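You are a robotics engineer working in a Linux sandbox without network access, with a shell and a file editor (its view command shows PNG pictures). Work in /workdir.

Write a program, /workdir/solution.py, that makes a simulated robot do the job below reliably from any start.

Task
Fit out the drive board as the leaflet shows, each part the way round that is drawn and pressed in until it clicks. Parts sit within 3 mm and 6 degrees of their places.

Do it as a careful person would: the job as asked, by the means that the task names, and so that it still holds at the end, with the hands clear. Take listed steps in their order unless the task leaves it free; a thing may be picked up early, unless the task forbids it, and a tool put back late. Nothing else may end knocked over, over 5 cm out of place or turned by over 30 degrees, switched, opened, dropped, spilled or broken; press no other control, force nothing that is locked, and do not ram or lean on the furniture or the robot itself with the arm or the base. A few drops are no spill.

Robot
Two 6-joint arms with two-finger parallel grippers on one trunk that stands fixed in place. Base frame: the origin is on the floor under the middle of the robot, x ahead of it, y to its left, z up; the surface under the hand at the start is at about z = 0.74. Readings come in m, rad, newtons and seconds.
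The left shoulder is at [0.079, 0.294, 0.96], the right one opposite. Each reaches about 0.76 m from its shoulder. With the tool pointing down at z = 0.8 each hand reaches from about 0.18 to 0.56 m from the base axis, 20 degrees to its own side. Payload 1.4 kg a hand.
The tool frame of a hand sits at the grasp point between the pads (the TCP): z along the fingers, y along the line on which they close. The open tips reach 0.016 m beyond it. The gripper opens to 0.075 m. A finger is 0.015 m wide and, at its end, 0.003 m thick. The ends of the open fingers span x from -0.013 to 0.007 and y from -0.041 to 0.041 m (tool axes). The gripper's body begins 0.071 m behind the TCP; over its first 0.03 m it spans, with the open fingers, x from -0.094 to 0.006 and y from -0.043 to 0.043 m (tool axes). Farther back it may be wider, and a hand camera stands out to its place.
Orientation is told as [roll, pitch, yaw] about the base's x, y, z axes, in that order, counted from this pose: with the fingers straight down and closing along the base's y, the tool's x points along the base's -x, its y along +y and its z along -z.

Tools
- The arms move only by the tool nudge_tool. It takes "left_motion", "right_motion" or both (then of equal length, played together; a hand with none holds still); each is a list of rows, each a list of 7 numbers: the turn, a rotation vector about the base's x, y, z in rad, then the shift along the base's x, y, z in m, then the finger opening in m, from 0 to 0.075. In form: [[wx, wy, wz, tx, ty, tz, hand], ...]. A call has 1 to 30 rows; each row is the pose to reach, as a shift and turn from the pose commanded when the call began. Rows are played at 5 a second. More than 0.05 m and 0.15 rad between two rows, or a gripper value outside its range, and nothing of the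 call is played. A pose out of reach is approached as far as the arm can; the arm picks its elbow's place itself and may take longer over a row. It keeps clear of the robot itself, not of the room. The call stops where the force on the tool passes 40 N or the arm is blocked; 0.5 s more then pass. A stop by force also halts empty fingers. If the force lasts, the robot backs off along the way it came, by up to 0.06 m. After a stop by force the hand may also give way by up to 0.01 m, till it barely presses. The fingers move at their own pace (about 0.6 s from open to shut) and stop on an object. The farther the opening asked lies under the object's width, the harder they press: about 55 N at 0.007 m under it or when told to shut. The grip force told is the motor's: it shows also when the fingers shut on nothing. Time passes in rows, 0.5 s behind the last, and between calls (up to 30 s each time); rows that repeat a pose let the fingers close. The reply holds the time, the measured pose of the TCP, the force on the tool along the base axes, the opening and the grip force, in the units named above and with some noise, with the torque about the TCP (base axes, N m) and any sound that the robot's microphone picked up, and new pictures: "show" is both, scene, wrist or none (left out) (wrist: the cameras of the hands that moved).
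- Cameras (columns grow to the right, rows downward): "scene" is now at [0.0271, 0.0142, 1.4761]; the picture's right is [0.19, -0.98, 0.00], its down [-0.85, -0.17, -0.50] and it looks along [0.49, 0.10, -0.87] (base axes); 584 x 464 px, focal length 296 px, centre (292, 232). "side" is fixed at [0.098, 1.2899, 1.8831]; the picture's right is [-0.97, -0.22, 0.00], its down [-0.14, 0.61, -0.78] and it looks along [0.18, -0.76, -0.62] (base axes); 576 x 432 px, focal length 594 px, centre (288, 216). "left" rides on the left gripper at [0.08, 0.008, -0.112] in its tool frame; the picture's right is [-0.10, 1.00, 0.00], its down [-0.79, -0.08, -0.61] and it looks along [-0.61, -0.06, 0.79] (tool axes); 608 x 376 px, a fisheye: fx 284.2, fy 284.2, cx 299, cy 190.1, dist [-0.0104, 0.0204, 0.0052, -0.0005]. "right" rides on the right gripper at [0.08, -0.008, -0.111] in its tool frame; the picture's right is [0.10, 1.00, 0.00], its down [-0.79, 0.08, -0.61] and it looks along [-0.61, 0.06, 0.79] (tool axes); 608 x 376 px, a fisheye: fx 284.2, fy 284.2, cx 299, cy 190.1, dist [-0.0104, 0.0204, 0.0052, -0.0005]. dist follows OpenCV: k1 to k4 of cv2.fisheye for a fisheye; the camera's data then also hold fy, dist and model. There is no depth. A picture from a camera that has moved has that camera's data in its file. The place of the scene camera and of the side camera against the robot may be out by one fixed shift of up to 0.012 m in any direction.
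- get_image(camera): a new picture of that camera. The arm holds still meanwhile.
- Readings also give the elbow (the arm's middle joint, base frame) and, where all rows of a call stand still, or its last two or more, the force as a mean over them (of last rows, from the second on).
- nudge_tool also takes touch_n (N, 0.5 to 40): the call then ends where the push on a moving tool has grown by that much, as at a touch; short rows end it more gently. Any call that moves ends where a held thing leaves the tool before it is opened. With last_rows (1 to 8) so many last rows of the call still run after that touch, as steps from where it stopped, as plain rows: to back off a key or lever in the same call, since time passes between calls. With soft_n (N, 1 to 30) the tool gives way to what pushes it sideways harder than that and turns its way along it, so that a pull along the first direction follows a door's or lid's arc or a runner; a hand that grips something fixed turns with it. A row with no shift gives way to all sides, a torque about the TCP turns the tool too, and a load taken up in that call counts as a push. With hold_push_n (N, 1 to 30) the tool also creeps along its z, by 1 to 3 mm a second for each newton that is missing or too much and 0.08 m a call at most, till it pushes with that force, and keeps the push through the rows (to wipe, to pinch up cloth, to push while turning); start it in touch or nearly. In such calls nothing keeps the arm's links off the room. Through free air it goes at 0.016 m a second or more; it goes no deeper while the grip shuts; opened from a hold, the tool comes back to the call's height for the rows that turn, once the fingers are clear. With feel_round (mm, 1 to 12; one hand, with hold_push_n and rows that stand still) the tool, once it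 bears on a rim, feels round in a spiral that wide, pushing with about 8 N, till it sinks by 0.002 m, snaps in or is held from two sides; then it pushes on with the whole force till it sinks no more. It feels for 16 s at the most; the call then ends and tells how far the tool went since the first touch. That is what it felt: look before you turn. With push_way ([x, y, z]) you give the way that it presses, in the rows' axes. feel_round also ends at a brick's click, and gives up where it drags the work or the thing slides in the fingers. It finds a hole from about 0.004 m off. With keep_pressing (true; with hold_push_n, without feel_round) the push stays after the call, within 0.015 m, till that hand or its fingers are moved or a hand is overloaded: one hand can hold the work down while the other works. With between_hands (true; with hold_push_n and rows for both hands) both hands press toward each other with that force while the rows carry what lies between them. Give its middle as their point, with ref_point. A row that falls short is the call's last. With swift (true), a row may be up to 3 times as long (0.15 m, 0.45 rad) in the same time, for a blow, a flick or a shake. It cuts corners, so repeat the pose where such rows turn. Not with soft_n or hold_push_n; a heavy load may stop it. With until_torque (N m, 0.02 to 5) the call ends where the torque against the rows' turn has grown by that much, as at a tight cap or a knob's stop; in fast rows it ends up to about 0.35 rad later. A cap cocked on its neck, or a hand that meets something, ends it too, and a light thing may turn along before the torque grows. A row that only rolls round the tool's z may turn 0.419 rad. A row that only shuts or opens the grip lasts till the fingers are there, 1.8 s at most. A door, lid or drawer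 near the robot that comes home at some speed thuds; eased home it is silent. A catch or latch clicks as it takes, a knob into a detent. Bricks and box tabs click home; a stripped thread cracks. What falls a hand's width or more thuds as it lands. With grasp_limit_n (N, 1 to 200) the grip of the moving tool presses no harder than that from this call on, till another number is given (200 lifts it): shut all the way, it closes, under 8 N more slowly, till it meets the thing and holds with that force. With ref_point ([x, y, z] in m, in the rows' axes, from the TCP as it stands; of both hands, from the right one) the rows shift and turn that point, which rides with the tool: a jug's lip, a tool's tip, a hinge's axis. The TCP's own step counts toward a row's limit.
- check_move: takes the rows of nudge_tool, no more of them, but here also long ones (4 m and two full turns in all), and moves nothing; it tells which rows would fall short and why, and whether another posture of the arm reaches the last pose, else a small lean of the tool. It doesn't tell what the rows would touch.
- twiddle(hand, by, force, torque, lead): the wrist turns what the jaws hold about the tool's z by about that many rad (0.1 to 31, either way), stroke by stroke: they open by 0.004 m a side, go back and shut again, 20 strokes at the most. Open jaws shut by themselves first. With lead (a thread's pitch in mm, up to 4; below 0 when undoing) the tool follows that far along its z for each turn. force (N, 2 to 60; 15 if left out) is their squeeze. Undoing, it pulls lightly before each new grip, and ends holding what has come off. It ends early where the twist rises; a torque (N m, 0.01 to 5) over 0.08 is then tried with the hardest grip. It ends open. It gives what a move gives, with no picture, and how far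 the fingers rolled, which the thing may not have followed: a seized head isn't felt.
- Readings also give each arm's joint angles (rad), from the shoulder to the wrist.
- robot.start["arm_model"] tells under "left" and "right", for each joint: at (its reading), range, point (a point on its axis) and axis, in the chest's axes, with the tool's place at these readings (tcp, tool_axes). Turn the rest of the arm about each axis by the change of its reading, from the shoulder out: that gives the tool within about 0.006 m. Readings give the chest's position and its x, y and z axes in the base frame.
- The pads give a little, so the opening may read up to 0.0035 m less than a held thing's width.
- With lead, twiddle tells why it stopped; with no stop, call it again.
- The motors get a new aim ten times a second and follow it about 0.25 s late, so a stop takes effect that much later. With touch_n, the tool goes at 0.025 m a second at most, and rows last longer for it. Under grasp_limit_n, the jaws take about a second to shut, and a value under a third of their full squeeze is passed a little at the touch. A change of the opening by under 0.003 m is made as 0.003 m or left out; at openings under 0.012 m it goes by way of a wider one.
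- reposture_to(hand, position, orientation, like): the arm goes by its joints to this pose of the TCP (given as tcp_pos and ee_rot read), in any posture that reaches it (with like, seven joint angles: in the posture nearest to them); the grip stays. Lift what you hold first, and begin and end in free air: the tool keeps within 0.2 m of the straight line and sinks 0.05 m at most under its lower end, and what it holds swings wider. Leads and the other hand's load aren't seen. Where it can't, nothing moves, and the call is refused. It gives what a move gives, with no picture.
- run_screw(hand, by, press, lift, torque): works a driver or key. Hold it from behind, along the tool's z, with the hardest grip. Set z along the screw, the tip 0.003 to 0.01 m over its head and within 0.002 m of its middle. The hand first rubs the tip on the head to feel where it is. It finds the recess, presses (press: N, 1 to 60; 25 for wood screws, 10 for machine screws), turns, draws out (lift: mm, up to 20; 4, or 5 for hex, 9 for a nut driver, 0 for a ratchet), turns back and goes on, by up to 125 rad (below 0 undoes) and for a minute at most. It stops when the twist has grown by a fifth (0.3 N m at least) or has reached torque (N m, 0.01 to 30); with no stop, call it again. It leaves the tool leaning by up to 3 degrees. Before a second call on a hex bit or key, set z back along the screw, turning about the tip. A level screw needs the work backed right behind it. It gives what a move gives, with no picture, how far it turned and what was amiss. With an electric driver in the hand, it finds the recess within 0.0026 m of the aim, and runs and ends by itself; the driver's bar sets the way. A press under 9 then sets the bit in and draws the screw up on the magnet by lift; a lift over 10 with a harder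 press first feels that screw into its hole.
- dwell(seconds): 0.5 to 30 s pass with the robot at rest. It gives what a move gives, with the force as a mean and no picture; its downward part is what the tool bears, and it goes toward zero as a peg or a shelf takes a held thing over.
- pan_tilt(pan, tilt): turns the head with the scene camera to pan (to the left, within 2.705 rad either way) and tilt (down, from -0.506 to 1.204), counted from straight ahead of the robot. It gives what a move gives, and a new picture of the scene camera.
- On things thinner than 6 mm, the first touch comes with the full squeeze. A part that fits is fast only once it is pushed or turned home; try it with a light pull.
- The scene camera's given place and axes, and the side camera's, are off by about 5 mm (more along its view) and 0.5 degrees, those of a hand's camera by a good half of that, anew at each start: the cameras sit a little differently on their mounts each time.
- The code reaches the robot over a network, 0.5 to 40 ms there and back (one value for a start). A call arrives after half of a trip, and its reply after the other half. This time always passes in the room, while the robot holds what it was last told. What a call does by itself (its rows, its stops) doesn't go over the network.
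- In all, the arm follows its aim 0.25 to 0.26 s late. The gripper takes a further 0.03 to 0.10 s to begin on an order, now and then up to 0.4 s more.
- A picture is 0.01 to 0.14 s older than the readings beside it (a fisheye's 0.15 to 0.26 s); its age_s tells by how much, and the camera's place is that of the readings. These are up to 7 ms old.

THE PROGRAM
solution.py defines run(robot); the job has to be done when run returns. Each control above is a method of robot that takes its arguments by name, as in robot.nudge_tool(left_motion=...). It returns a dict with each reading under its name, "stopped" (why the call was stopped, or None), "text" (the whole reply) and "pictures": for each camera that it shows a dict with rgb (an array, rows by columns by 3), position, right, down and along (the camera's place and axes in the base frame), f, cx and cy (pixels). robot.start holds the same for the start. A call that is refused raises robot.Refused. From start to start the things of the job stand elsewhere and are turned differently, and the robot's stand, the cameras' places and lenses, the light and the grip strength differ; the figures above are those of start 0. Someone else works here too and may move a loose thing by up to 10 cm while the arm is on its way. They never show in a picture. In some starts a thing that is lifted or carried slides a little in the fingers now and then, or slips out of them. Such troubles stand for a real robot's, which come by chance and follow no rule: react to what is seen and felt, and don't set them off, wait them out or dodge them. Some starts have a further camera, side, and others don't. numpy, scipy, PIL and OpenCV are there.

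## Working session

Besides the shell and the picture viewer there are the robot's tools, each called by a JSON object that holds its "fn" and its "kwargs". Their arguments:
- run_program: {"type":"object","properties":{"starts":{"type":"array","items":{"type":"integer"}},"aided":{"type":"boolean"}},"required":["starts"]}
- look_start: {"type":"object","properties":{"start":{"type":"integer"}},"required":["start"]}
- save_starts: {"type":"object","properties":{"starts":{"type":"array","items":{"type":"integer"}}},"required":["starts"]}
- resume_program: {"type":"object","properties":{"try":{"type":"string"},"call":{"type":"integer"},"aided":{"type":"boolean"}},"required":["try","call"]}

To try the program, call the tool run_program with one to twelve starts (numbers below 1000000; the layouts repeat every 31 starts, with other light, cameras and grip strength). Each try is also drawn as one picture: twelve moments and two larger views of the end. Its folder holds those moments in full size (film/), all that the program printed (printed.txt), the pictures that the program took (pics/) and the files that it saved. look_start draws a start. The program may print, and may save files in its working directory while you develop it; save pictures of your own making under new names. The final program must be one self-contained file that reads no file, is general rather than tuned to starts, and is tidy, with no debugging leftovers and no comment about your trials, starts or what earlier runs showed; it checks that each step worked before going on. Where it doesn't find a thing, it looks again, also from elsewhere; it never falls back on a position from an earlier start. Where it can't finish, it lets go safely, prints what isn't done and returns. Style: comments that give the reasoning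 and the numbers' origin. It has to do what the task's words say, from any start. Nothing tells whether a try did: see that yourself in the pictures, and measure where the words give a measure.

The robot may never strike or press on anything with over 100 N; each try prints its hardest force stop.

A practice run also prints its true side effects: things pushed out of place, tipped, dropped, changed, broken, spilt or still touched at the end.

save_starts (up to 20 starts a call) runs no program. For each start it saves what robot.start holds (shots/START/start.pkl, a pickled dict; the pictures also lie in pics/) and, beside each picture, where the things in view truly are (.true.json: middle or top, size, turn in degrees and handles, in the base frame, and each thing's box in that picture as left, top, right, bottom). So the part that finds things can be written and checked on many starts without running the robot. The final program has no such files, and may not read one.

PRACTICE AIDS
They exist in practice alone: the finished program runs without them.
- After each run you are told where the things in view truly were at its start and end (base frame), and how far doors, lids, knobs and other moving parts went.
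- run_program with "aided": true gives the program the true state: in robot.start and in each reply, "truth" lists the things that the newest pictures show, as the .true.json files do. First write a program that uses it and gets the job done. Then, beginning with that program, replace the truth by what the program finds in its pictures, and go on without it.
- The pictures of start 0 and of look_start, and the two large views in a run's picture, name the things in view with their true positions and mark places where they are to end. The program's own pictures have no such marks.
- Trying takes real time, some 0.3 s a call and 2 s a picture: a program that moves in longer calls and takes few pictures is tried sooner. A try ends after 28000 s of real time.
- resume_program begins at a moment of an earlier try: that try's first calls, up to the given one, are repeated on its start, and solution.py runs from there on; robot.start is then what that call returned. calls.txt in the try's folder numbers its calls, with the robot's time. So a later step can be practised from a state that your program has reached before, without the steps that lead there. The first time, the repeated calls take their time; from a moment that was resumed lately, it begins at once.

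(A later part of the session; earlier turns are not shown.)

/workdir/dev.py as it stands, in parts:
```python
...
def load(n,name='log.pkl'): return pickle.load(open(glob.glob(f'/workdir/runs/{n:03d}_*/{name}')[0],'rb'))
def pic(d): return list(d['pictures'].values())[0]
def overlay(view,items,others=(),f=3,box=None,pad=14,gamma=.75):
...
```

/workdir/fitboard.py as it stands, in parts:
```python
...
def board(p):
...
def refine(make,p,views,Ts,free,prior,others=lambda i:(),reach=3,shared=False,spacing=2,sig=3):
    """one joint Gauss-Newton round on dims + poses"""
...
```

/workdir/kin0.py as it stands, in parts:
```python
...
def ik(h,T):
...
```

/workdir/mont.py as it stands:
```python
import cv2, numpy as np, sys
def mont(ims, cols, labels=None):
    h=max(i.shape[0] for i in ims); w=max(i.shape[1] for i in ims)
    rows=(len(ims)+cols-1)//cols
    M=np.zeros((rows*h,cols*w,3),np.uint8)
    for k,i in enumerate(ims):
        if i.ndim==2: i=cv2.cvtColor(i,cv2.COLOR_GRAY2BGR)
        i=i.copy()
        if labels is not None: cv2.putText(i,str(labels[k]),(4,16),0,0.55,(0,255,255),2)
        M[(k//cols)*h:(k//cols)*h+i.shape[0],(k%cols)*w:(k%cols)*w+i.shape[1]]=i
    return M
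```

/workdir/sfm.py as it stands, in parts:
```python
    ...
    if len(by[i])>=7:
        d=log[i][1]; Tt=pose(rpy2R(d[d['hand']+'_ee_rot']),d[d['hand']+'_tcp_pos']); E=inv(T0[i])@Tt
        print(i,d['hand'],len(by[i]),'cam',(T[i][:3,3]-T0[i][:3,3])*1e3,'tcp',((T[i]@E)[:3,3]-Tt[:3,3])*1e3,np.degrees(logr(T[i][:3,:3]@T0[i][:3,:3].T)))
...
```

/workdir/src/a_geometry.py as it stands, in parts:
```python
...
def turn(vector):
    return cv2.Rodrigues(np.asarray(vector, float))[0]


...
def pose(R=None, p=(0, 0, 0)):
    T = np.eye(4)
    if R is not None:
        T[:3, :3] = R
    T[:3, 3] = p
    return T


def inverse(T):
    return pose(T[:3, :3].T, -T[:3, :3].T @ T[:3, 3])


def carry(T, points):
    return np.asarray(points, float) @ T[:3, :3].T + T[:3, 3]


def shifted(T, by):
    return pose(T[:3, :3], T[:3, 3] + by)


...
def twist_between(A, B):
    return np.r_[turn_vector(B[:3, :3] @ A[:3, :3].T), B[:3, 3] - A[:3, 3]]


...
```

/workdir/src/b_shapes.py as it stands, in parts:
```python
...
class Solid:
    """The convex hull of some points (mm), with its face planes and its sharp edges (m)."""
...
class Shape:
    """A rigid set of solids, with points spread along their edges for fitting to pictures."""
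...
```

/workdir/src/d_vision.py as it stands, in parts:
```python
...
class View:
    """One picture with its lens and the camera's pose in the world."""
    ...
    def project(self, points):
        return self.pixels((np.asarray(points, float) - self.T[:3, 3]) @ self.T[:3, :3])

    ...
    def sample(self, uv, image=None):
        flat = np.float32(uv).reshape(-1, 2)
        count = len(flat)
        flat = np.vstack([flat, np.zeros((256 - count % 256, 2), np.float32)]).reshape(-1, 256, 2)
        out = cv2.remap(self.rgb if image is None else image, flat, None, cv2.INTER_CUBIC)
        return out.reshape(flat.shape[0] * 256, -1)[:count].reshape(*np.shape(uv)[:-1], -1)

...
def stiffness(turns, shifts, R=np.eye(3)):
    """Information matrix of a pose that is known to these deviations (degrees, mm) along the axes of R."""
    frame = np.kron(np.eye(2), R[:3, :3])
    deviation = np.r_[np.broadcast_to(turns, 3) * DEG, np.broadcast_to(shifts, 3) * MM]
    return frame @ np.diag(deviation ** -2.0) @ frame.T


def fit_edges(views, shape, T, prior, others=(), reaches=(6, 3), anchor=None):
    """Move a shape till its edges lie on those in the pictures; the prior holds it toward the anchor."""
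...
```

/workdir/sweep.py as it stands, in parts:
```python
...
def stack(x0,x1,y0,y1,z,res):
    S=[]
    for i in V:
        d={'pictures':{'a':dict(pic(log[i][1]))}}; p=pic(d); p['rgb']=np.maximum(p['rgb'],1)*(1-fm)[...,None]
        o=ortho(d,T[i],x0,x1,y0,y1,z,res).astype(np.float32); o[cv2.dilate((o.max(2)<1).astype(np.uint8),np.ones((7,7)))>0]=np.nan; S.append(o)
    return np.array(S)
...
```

View /workdir/v/a.png

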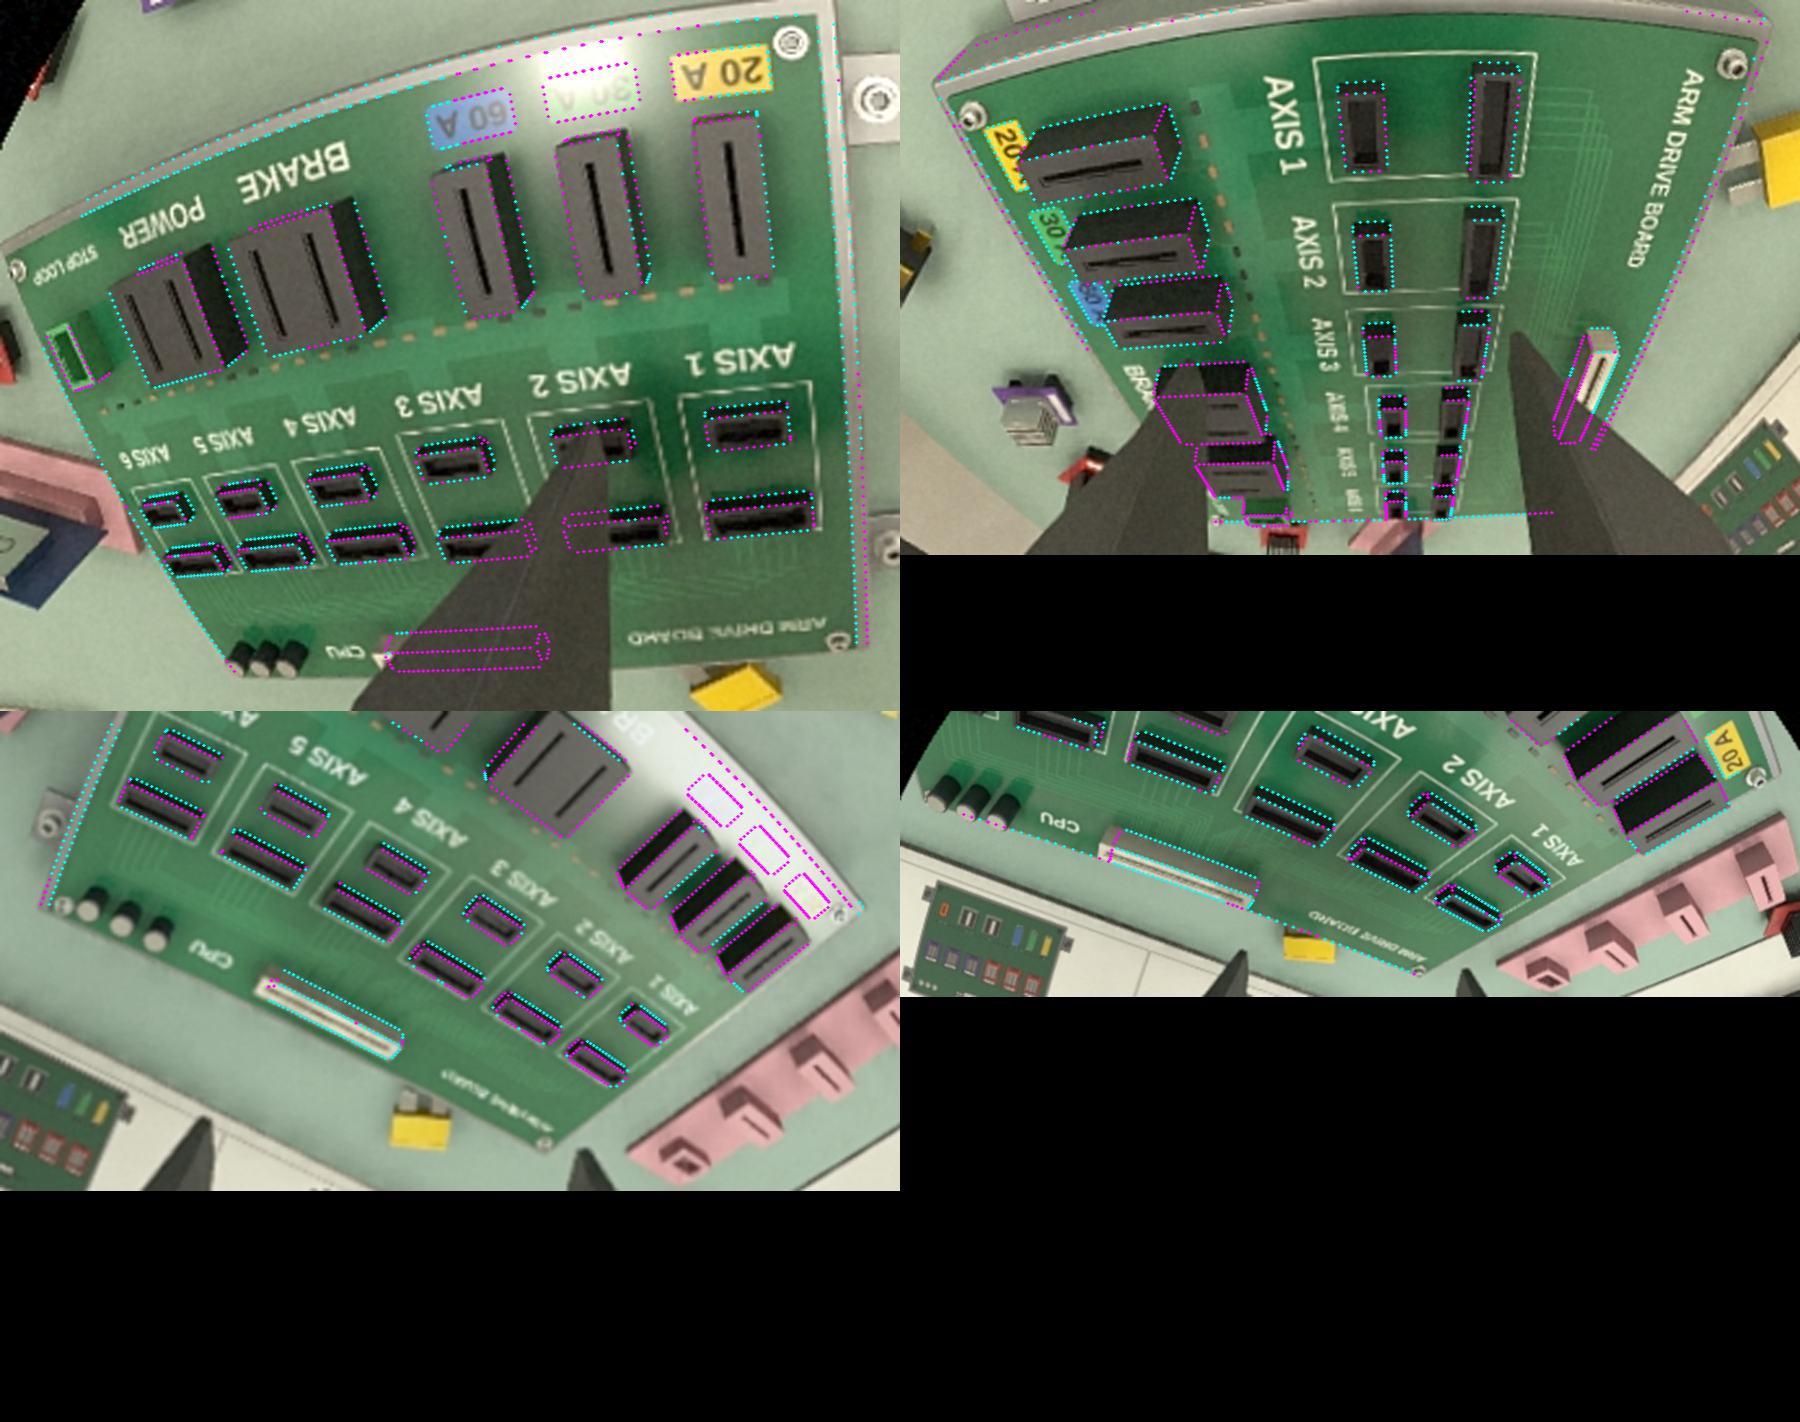

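```bash
cd /workdir; cat > t1.py <<'E'
from dev import *
log=load(4); L6=load(6)
d=L6[79][1]; v=View(pic(d))
R0=np.diag([-1.,1,-1])
def tool(d,h): return pose(Rotation.from_euler('xyz',d[h+'_ee_rot']).as_matrix()@R0,d[h+'_tcp_pos'])
v.T=inverse(tool(d,'right'))@v.T
out=[]
def plane(v,y,flip=False):
    xs=np.arange(20,-110,-.2); zs=np.arange(-110,25,.2)
    X=np.stack([xs[None]+0*zs[:,None],np.full((len(zs),len(xs)),y),zs[:,None]+0*xs],-1)*MM
    o=(255*(v.sample(v.project(X)).clip(0,255)/255)**.5).astype(np.uint8)[...,::-1].copy()
    for k in range(0,650,50): cv2.line(o,(k,0),(k,675),(0,0,255) if k==100 else (200,120,0),1); cv2.putText(o,str(20-k//5),(k+1,12),0,.4,(0,0,255))
    for k in range(0,675,50): cv2.line(o,(0,k),(650,k),(0,0,255) if k==550 else (200,120,0),1); cv2.putText(o,str(-110+k//5),(1,k+12),0,.4,(0,0,255))
    return o
out=[plane(v,37.5),plane(v,-37.5)]
v2=View(pic(d)); v2.T=inverse(tool(d,'left'))@v2.T
out.append(plane(v2,-40))
o=(255*(v.rgb.clip(0,255)/255)**.5).astype(np.uint8)[110:,110:500,::-1]; out.append(cv2.resize(o,None,fx=1.65,fy=1.65,interpolation=cv2.INTER_CUBIC))
cv2.imwrite('v/a.png',mont(out,2))
E
python3 t1.py
```

```text
(no output)
```

View /workdir/v/a.png

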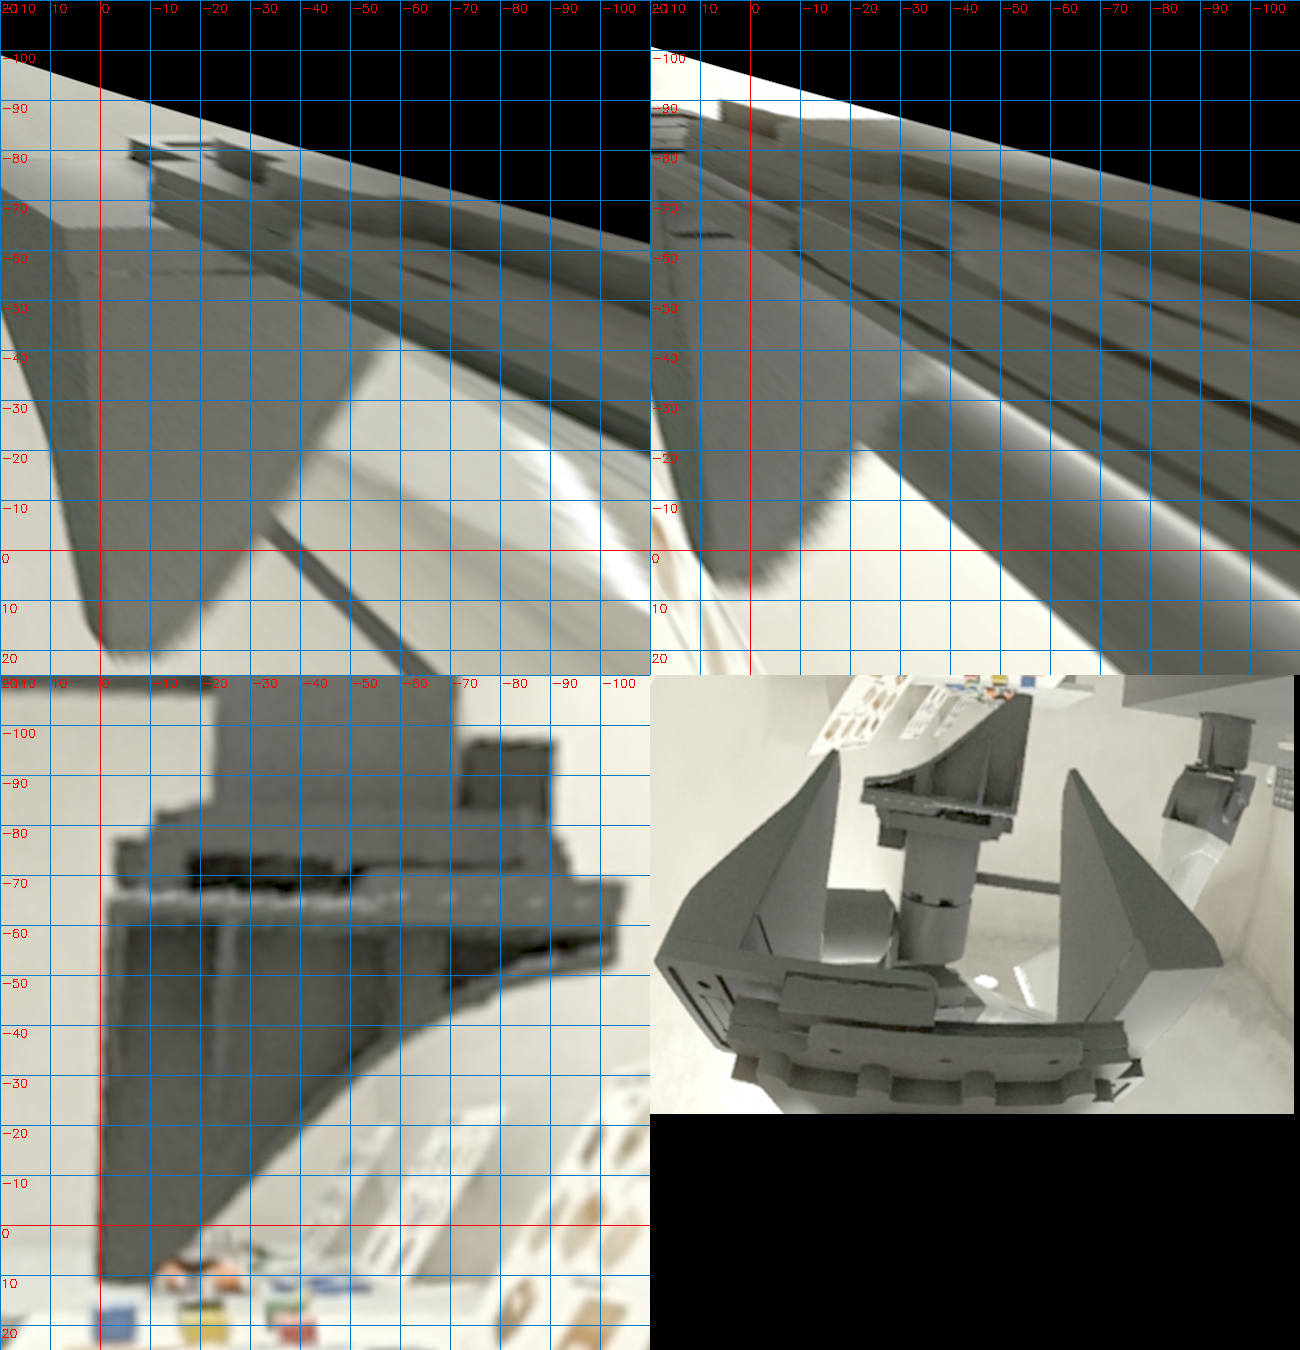

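```bash
cd /workdir; cat >> dev.py <<'E'
R0=np.diag([-1.,1,-1])
def tool(d,h): return pose(Rotation.from_euler('xyz',d[h+'_ee_rot']).as_matrix()@R0,d[h+'_tcp_pos'])
def start(s): return pickle.load(open(f'/workdir/shots/{s}/start.pkl','rb'))
E
cat > t1.py <<'E'
from dev import *
out=[]
for h in ('left','right'):
    S=[start(s) for s in range(31)]
    Ts=[inverse(tool(d,h))@View(d['pictures'][h]).T for d in S]
    T=pose(Rotation.from_matrix([t[:3,:3] for t in Ts]).mean().as_matrix(),np.mean([t[:3,3] for t in Ts],0)); print(h,T[:3,3]*1000,np.std([t[:3,3] for t in Ts],0)*1000); print(np.round(T[:3,:3],4).tolist())
    p=dict(S[0]['pictures'][h]); p['rgb']=np.median([d['pictures'][h]['rgb'] for d in S],0); v=View(p,T)
    ys=np.arange(-90,90,.2); zs=np.arange(-100,25,.2)
    X=np.stack([np.full((len(zs),len(ys)),6.),ys[None]+0*zs[:,None],zs[:,None]+0*ys],-1)*MM
    o=(255*(v.sample(v.project(X)).clip(0,255)/255)**.5).astype(np.uint8)[...,::-1].copy()
    for k in range(0,900,50): cv2.line(o,(k,0),(k,675),(200,120,0),1); cv2.putText(o,str(-90+k//5),(k+1,12),0,.4,(0,0,255))
    for k in range(0,625,50): cv2.line(o,(0,k),(900,k),(200,120,0),1); cv2.putText(o,str(-100+k//5),(1,k+12),0,.4,(0,0,255))
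    out.append(o)
cv2.imwrite('v/a.png',mont(out,2))
E
python3 t1.py
```

```text
left [  80.1     7.84 -111.12] [0.18 0.2  0.2 ]
[[-0.0975, -0.7867, -0.6096], [0.9952, -0.077, -0.0599], [0.0002, -0.6125, 0.7905]]
right [  80.11   -7.86 -110.65] [0.18 0.14 0.22]
[[0.0974, -0.7868, -0.6095], [0.9952, 0.0771, 0.0595], [0.0002, -0.6124, 0.7905]]
```

View /workdir/v/a.png

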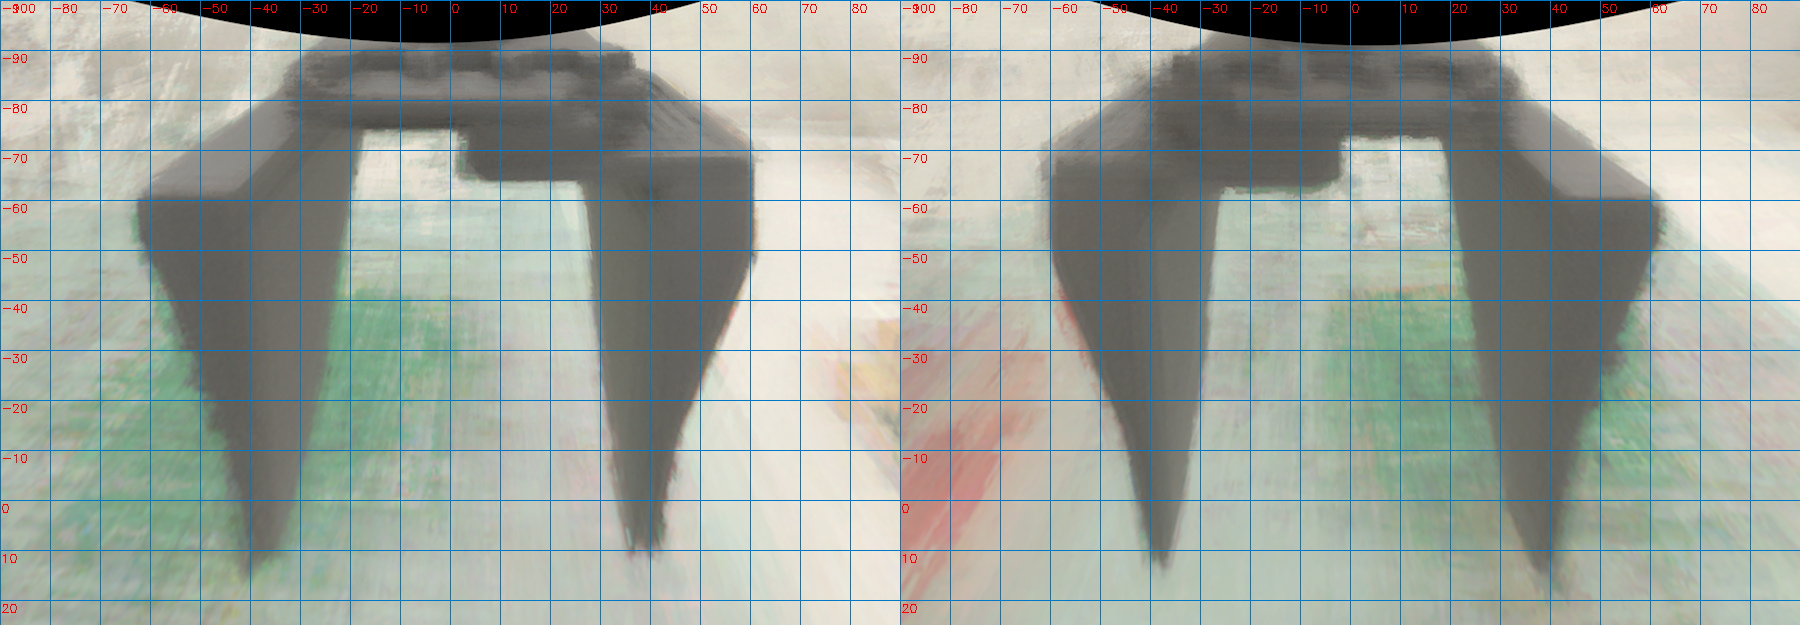

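```bash
cd /workdir; cat > fitfing.py <<'E'
from fitboard import *
p=dict(t0=2.5,t1=8,t2=23,r0=-4,r1=-31,r2=-73,z0=16,gap=37.5)
def fing(p):
    g=type('P',(),p); S=[]
    for s in (1,-1):
        def ring(z,t,r): return [(x,s*(g.gap+y),z) for x in (6.5,r) for y in (0,t)]
        S+=[Solid(ring(g.z0,g.t0,g.r0)+ring(-12,g.t1,g.r1),'finger'),Solid(ring(-12,g.t1,g.r1)+ring(-50,g.t2,g.r2),'finger')]
    return S
base=Shape([box((-94,6.5),124,(-100,-50.1),'finger')])
base=Shape([box((-94,6.5),(37.5,62),(-70,-50.01),'finger'),box((-94,6.5),(-62,-37.5),(-70,-50.01),'finger'),box((-94,6.5),86,(-100,-62),'finger')])
views=[];Ts=[]
for s in range(31):
    d=start(s)
    for h in('left','right'):
        v=View(d['pictures'][h]); v.T=inverse(tool(d,h))@v.T; views.append(v)
sh=Shape(fing(p))
fits=[fit_edges([v],sh,np.eye(4),stiffness(.05,3),[(base,np.eye(4))],(12,6,3)) for v in views]
Ts=[f.T for f in fits]; print(np.round([f.share for f in fits],2))
for it in range(5):
    p,Ts,w,sd=refine(fing,p,views,Ts,['t0','t1','t2','r0','r1','r2'],stiffness(.05,3),lambda i:[(base,Ts[i])],spacing=1.5,reach=3 if it<3 else 2)
    P=np.array([t[:3,3] for t in Ts])*1000; print(w,{k:round(float(v),2) for k,v in p.items()},P[::2].mean(0),P[1::2].mean(0),P.std(0))
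sh=Shape(fing(p))
cv2.imwrite('v/a.png',mont([overlay(views[k],[(sh,Ts[k])],[(base,Ts[k])],f=600,gamma=.5) for k in range(9)],3))
E
time python3 fitfing.py
```

```text
[0.44 0.4  0.55 0.51 0.53 0.49 0.53 0.47 0.57 0.49 0.52 0.49 0.5  0.54 0.24 0.52 0.54 0.52 0.54 0.49 0.45 0.5  0.54 0.58 0.54 0.52 0.46 0.51 0.46 0.47 0.48 0.54 0.48 0.57 0.51 0.45 0.51 0.44 0.46
 0.53 0.52 0.54 0.52 0.45 0.51 0.47 0.53 0.53 0.44 0.52 0.54 0.48 0.54 0.54 0.54 0.57 0.48 0.45 0.42 0.54 0.49 0.47]
0.39950140077605956 {'t0': 2.0, 't1': 7.13, 't2': 23.06, 'r0': -7.08, 'r1': -25.8, 'r2': -51.94, 'z0': 16.0, 'gap': 37.5} [ 0.05  0.4  -1.1 ] [-0.13 -0.08 -0.21] [2.32 2.02 2.72]
0.4381543683248325 {'t0': 1.84, 't1': 6.89, 't2': 22.77, 'r0': -6.91, 'r1': -27.31, 'r2': -49.97, 'z0': 16.0, 'gap': 37.5} [ 0.34  0.47 -1.23] [ 0.13 -0.12 -0.29] [2.34 2.03 2.75]
0.4449130078525885 {'t0': 1.81, 't1': 6.85, 't2': 22.72, 'r0': -6.92, 'r1': -27.31, 'r2': -49.9, 'z0': 16.0, 'gap': 37.5} [ 0.42  0.5  -1.3 ] [ 0.15 -0.12 -0.25] [2.38 2.05 2.8 ]
0.448746601079035 {'t0': 1.79, 't1': 6.83, 't2': 22.7, 'r0': -6.94, 'r1': -27.33, 'r2': -49.91, 'z0': 16.0, 'gap': 37.5} [ 0.44  0.5  -1.29] [ 0.18 -0.13 -0.25] [2.38 2.05 2.81]
0.45151715172895057 {'t0': 1.79, 't1': 6.82, 't2': 22.69, 'r0': -6.94, 'r1': -27.33, 'r2': -49.91, 'z0': 16.0, 'gap': 37.5} [ 0.45  0.49 -1.29] [ 0.18 -0.13 -0.25] [2.38 2.05 2.81]
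real	0m6.476s
user	0m5.912s
sys	0m0.550s
```

View /workdir/v/a.png

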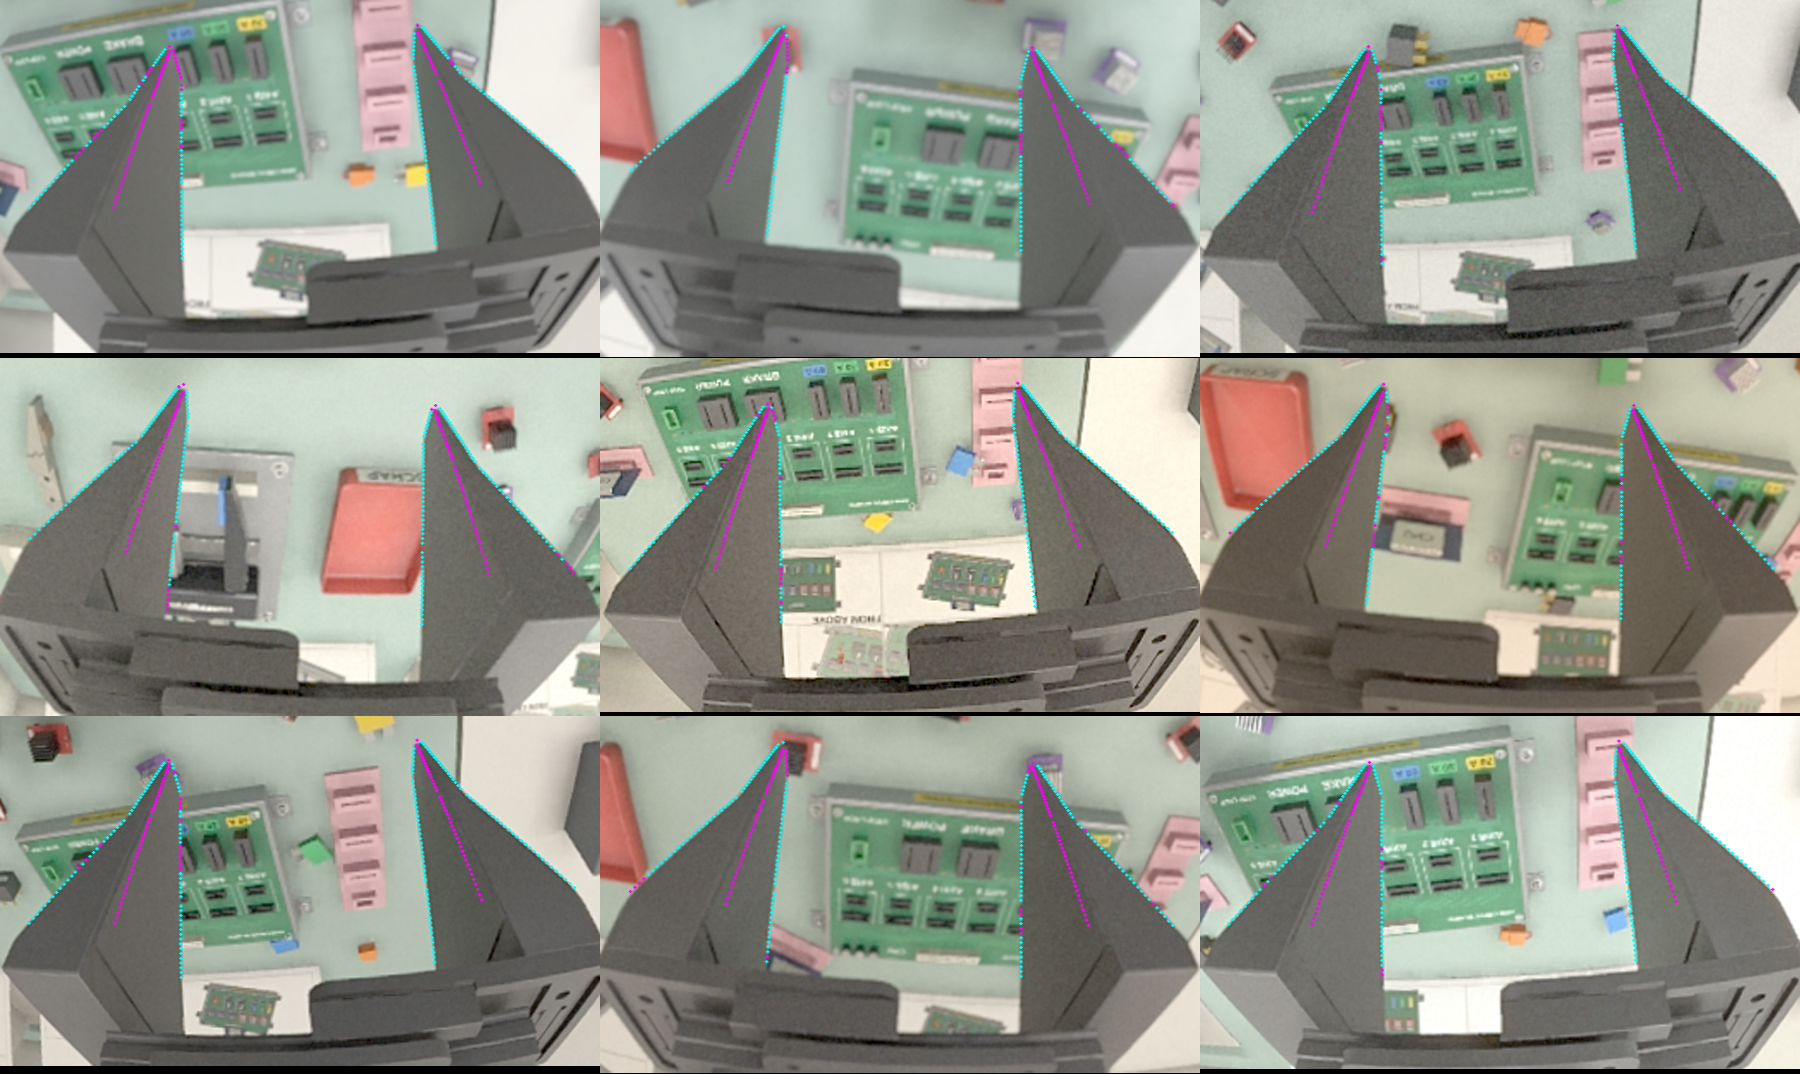

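```bash
cd /workdir; cat > src/c_models.py <<'E'
# ---------------------------------------------------------------- the things of the job


def finger_solids(side, rings):
    """A finger with its pad in the plane y = 0, from rings of (z, thickness, front x, back x) in mm."""
    corners = [[(x, side * y, z) for x in (front, back) for y in (0, thick)] for z, thick, front, back in rings]
    return [Solid(a + b, "finger") for a, b in zip(corners, corners[1:])]


# The fingers as the hand's own camera sees their outline.
SEEN_RINGS = [(16, 1.8, 6.5, -6.9), (-12, 6.8, 6.5, -27.3), (-50, 22.7, 6.5, -49.9)]
SEEN_FINGERS = {side: Shape(finger_solids(side, SEEN_RINGS)
                            + [box((-94, 6.5), sorted((0, 25 * side)), (-100, -50.01), "finger", edges=False)])
                for side in (1, -1)}
SEEN_PALM = Shape([box((-94, 6.5), 86, (-100, -62), "finger", edges=False)])


def seen_hand(T, opening):
    return [(SEEN_FINGERS[side], T @ pose(p=EY * side * opening / 2)) for side in (1, -1)] + [(SEEN_PALM, T)]


def both_fingers(opening):
    return Shape([Solid(s.points / MM + EY * side * opening / 2 / MM, "finger", bool(s.edges))
                  for side in (1, -1) for s in SEEN_FINGERS[side].solids] + SEEN_PALM.solids)


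E
cat >> dev.py <<'E'
MOUNT0={'left':pose(Rotation.from_matrix([[-0.0975, -0.7867, -0.6096], [0.9952, -0.077, -0.0599], [0.0002, -0.6125, 0.7905]]).as_matrix(),[.0801,.00785,-.1111]),'right':pose(Rotation.from_matrix([[0.0974, -0.7868, -0.6095], [0.9952, 0.0771, 0.0595], [0.0002, -0.6124, 0.7905]]).as_matrix(),[.0801,-.00785,-.1107])}
def mount_of(ds,h):
    vs=[View(d['pictures'][h],MOUNT0[h]) for d in ds]
    f=fit_edges(vs,both_fingers(.075),np.eye(4),stiffness(.05,3),(),(12,6,3))
    return inverse(f.T)@MOUNT0[h]
def hview(d,h,M,T=None):
    v=View(d['pictures'][h],T); v.hand=seen_hand(inverse(M),d[h+'_width']); return v
E
cat > t2.py <<'E'
from fitboard import *
log=load(6); p,C=pickle.load(open('board.pkl','rb'))
M={h:mount_of([d for t,d in log if d.get('hand')==h][::5],h) for h in('left','right')}
for h in M: print(h,(M[h]-MOUNT0[h])[:3,3]*1000)
V=[i for i,(t,d) in enumerate(log) if t=='board']
B=pose(p=[.4522,.0091,.765])
views=[]
for i in V:
    d=log[i][1]; h=d['hand']
    j=min([j for j in C if log[j][1]['hand']==h],key=lambda j:abs(j-i))
    T=tool(d,h)@M[h]; Tj=tool(log[j][1],h)@M[h]
    views.append(hview(d,h,M[h],C[j]@inverse(Tj)@T))
p.update(cy=-6.5,cl=63,jl=22,jw=14,jil=18,jiw=10)
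sh=Shape(board(p),2)
fits=[fit_edges([v],sh,np.eye(4),stiffness(2,10),(),(10,5,3)) for v in views]; Ts=[f.T for f in fits]
print(np.round([f.share for f in fits],2))
free=[k for k in p if k not in('dx','dy','fsl','fsw','rsy','rsl','csl','csw','jil','jiw')]
for reach in (3,2,2):
    p,Ts,w,sd=refine(board,p,views,Ts,free,stiffness(1,1),reach=reach); print(w)
print({k:(round(float(p[k]),2)) for k in free})
pickle.dump((p,{i:inverse(t)@v.T for i,t,v in zip(V,Ts,views)},M),open('board2.pkl','wb'))
E
python3 t2.py
cat > t3.py <<'E'
from dev import *
import kin0
log=load(6); p,C,M=pickle.load(open('board2.pkl','rb'))
def chain(h,q):
    s=1 if h=='left' else -1
    T=pose(turn(-s*q[0]*EZ),[.06,.3*s,.96]); F=[T]
    for p_,v in (([.02,0,0],q[1]*EY),([0,0,.264],(q[3]-np.pi/2)*EY),([.245,0,.06],(q[4]-np.pi/2)*EY),([0,0,-.074],s*(q[5]-np.pi/2)*EX),([0,0,0],s*q[6]*EZ)):
        T=T@pose(turn(v),p_); F.append(T)
    return F,T@pose(R0,[-.044,0,-.1663])
def torques(h,q):
    s=1 if h=='left' else -1
    F,T=chain(h,q); ax=[-s*EZ,EY,EY,EY,s*EX,s*EZ]
    com=[(0,[0,0,0]),(1.24,[0,0,.13]),(.85,[.12,0,.055]),(.46,[0.02,0,-.05]),(.35,[0,0,-.03]),(.6,[0,0,-.085])]
    return np.array([sum(np.cross(carry(F[k],com[k][1])-F[j][:3,3],-9.81*com[k][0]*EZ)@(F[j][:3,:3]@ax[j]) for k in range(j,6)) for j in range(6)])
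V=list(C)
Q={i:np.array(kin0.ik(log[i][1]['hand'],View(pic(log[i][1])).T@inverse(MOUNT0[log[i][1]['hand']]))) for i in V}
print(np.abs(np.array([Q[i]-log[i][1][log[i][1]['hand']+'_joint angles'] for i in V])).mean(0)*1000)
TQ={i:torques(log[i][1]['hand'],Q[i]) for i in V}
J=[0,1,3,4,5,6]
for name,sig in dict(off=[.05,1e-7,1e-7,1e-7],offsag=[.05,.01,1e-7,1e-7],offsagbase=[.05,.01,.003,1e-7],all=[.05,.01,.003,.01]).items():
    def f(x,show=False):
        B=pose(turn(x[3]*EZ),[.4522,.0091,.765]+x[:3]); r=[]
        for i in V:
            h=log[i][1]['hand']; a=x[4:].reshape(2,-1)[int(h=='right')]
            q=Q[i].copy(); q[J]+=a[:6]+a[6:12]*TQ[i]+a[18:24]*np.tanh(TQ[i]/.1)
            T=shifted(chain(h,q)[1],a[12:15])@M[h]@pose(turn(a[15:18]))
            Tc=B@C[i]; P=pose(p=[0,0,.14])
            r.append(twist_between(T@P,Tc@P)/np.r_[[.1*DEG]*3,[.3*MM]*3])
        if show: return np.array(r)*[.1,.1,.1,.3,.3,.3]
        S=np.r_[[sig[0]]*6,[sig[1]]*6,[sig[2]]*3,[.005]*3,[sig[3]]*6]
        return np.r_[np.ravel(r),(x[4:].reshape(2,-1)/S).ravel()]
    s=least_squares(f,np.zeros(52),loss='soft_l1',x_scale='jac',max_nfev=15); r=f(s.x,True)
    print(name,'rms',np.sqrt((r**2).mean(0)),'board',s.x[:4]*1000); print(s.x[4:].reshape(2,-1)*1000)
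print(r)
E
python3 t3.py
```

```text
left [-0.38 -1.89  3.8 ]
right [ 3.6   2.36 -0.69]
[0.51 0.38 0.47 0.43 0.39 0.42 0.37 0.4  0.41 0.33 0.41 0.05 0.34 0.41 0.39 0.35 0.41 0.39 0.44 0.3  0.34 0.4  0.44 0.44 0.34 0.3  0.28 0.32 0.35 0.32 0.32 0.28 0.31 0.21 0.28 0.39 0.41]
0.29300664929370407
0.2949258311201364
0.29654386653372106
{'bx': 91.94, 'by': 124.99, 'ra': 13.97, 'pa': 10.98, 'sx': 9.36, 'sl': 28.35, 'ss': 20.36, 'sh': 5.32, 'fx': -54.95, 'fl': 33.71, 'fw': 12.84, 'fh': 13.71, 'f1': 104.05, 'f3': 48.04, 'r1': -1.98, 'r2': -50.01, 'rl': 31.73, 'rw': 31.83, 'rh': 12.65, 'jy': -100.04, 'jx': -54.92, 'jl': 20.82, 'jw': 13.01, 'jh': 9.68, 'cx': 74.11, 'cy': -6.07, 'cl': 62.12, 'cw': 9.12, 'ch': 9.53, 'lx': -81.01, 'll': 10.22, 'lw': 20.37, 'rim': 3.72, 'rimz': 2.67, 'ro': 0.02, 'po': -0.04}
[0.66 1.41 0.   2.46 2.12 1.45 0.83]
off rms [0.14 0.26 0.41 1.65 0.93 1.73] board [-5.21  7.92  0.73 19.92]
[[-17.23  17.41  -7.04  54.69  14.63  -5.21   0.     0.     0.     0.     0.    -0.     0.     0.     0.    -3.5   -1.27  -8.87  -0.     0.    -0.     0.     0.    -0.  ]
 [ 12.72   5.75   0.31   1.55  -5.89  -9.51  -0.     0.     0.     0.     0.    -0.    -0.    -0.    -0.     5.48  -1.49  -2.81  -0.     0.    -0.     0.     0.     0.  ]]
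offsag rms [0.15 0.15 0.4  1.22 0.82 1.76] board [-6.21  6.63  5.7  18.92]
[[-14.53  -3.36 -14.89  61.71  13.3   -1.06   0.     1.05   0.83   9.64  21.45   0.     0.     0.     0.    -2.03  -0.35  -4.81  -0.    -0.    -0.     0.     0.     0.  ]
 [ 10.57 -20.99   6.71  11.69  -4.63  -9.08  -0.     1.58  -1.53  10.39  29.39  -0.    -0.    -0.    -0.     0.81  -0.06  -3.71   0.    -0.     0.     0.     0.     0.  ]]
offsagbase rms [0.15 0.15 0.39 1.13 0.79 1.67] board [-6.58  5.32  2.96 15.51]
[[ -8.16   9.31 -22.5   55.4   12.84   2.77   0.     0.51   2.31   8.39  18.22  -0.     0.82   1.73   0.32  -1.65  -0.48  -3.52   0.    -0.    -0.     0.     0.     0.  ]
 [ 11.86  -8.5   -1.32   8.7   -4.99  -2.9    0.     0.98  -0.64  11.13  25.16  -0.    -1.02  -2.6   -0.83   1.3    0.16  -5.79  -0.    -0.     0.     0.     0.     0.  ]]
all rms [0.15 0.19 0.39 1.39 0.77 1.5 ] board [-3.59  2.55  0.2   7.18]
[[ 1.07  8.25 -1.78 41.55 14.11  3.28 -0.    0.54  0.66  4.48 11.27 -0.    7.34  1.9   3.01 -5.15 -1.12 -4.93  0.    7.75 -1.65  2.55  2.19 -0.  ]
 [ 3.48  0.99 -1.46  2.18 -5.41 -2.83  0.    0.35  0.06  4.73 14.13  0.   -0.95 -2.29 -1.36  2.18 -0.28 -6.33 -0.    0.93 -1.36  3.4   1.55  0.  ]]
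[[-0.13 -0.15 -0.14 -3.14  0.44 -0.14]
 [-0.02 -0.07  0.2  -0.54  0.98 -0.13]
 [-0.06 -0.    0.09 -0.36  0.48 -0.22]
 [ 0.   -0.14 -0.09 -0.56 -0.84 -0.19]
 [ 0.01 -0.23 -0.11 -0.46 -0.33  0.12]
 [-0.11 -0.08  0.17  0.15  0.09  0.12]
 [-0.17 -0.12  0.03 -0.32  0.2   0.62]
 [ 0.02  0.03 -0.1  -1.34  0.43 -0.24]
 [-0.13  0.02  0.15  0.06 -0.52  0.36]
 [-0.03  0.04  0.02 -0.7  -0.56  0.39]
 [-0.03 -0.02 -0.02 -0.41 -0.01 -0.27]
 [ 0.73  0.61 -2.24  6.72 -0.87  8.27]
 [ 0.01  0.02 -0.1   0.25 -0.3  -2.39]
 [ 0.02 -0.33  0.12  0.77  1.01 -0.14]
 [-0.   -0.39  0.03  0.41 -0.01  0.69]
 [-0.09 -0.3  -0.06  0.42 -0.36 -0.48]
 [ 0.07 -0.4   0.15  1.54  0.87 -0.46]
 [-0.24 -0.05 -0.05 -1.21 -2.29 -0.56]
 [ 0.04 -0.23  0.12  0.04  1.28  0.56]
 [ 0.04  0.05  0.12 -1.37  0.86 -0.11]
 [-0.03 -0.04 -0.1   0.45 -0.82 -0.15]
 [-0.03 -0.07 -0.11  0.05 -0.75  0.14]
 [-0.02 -0.08  0.21 -0.82  0.82 -0.18]
 [-0.07 -0.08  0.15 -1.11  0.73 -0.68]
 [-0.   -0.13 -0.16  0.23 -0.53  0.2 ]
 [-0.2   0.29 -0.01 -0.47  0.15 -1.53]
 [ 0.01  0.03 -0.15  0.49  0.11 -0.04]
 [-0.13  0.17 -0.1  -0.01  0.74  0.31]
 [-0.14  0.19 -0.01 -0.34  0.57 -0.93]
 [-0.01 -0.11  0.27 -0.14  0.33 -0.72]
 [-0.09 -0.07  0.19 -0.46 -0.17 -0.9 ]
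 [ 0.13  0.07  0.05  0.62 -0.31  0.46]
 [ 0.15 -0.06  0.01  1.02 -0.43  0.72]
 [ 0.01 -0.01 -0.1   0.69 -0.27  0.53]
 [-0.03 -0.01 -0.22  0.89 -0.69  0.26]
 [-0.03 -0.03  0.04 -0.91  1.79  0.67]
 [ 0.03 -0.1  -0.    0.26 -0.77  0.08]]
```

```bash
cd /workdir; cat > t1.py <<'E'
from dev import *
log=load(6)
def crop(i,c,r=80,S=450):
    v=View(pic(log[i][1])); u=v.project(c); g=np.linspace(r,-r,S); uv=u+np.stack(np.meshgrid(g,g),-1)
    return (255*(v.sample(uv).clip(0,255)/255)**.7).astype(np.uint8)[...,::-1]
ims=[crop(i,[.46,-.19,.775]) for i in (68,70,71,72,76)]+[crop(43,[.445,.215,.75],130),crop(55,[.4,-.088,.775],40),crop(64,[.4,-.088,.775],40)]
cv2.imwrite('v/a.png',mont(ims,4))
E
python3 t1.py
```

```text
(no output)
```

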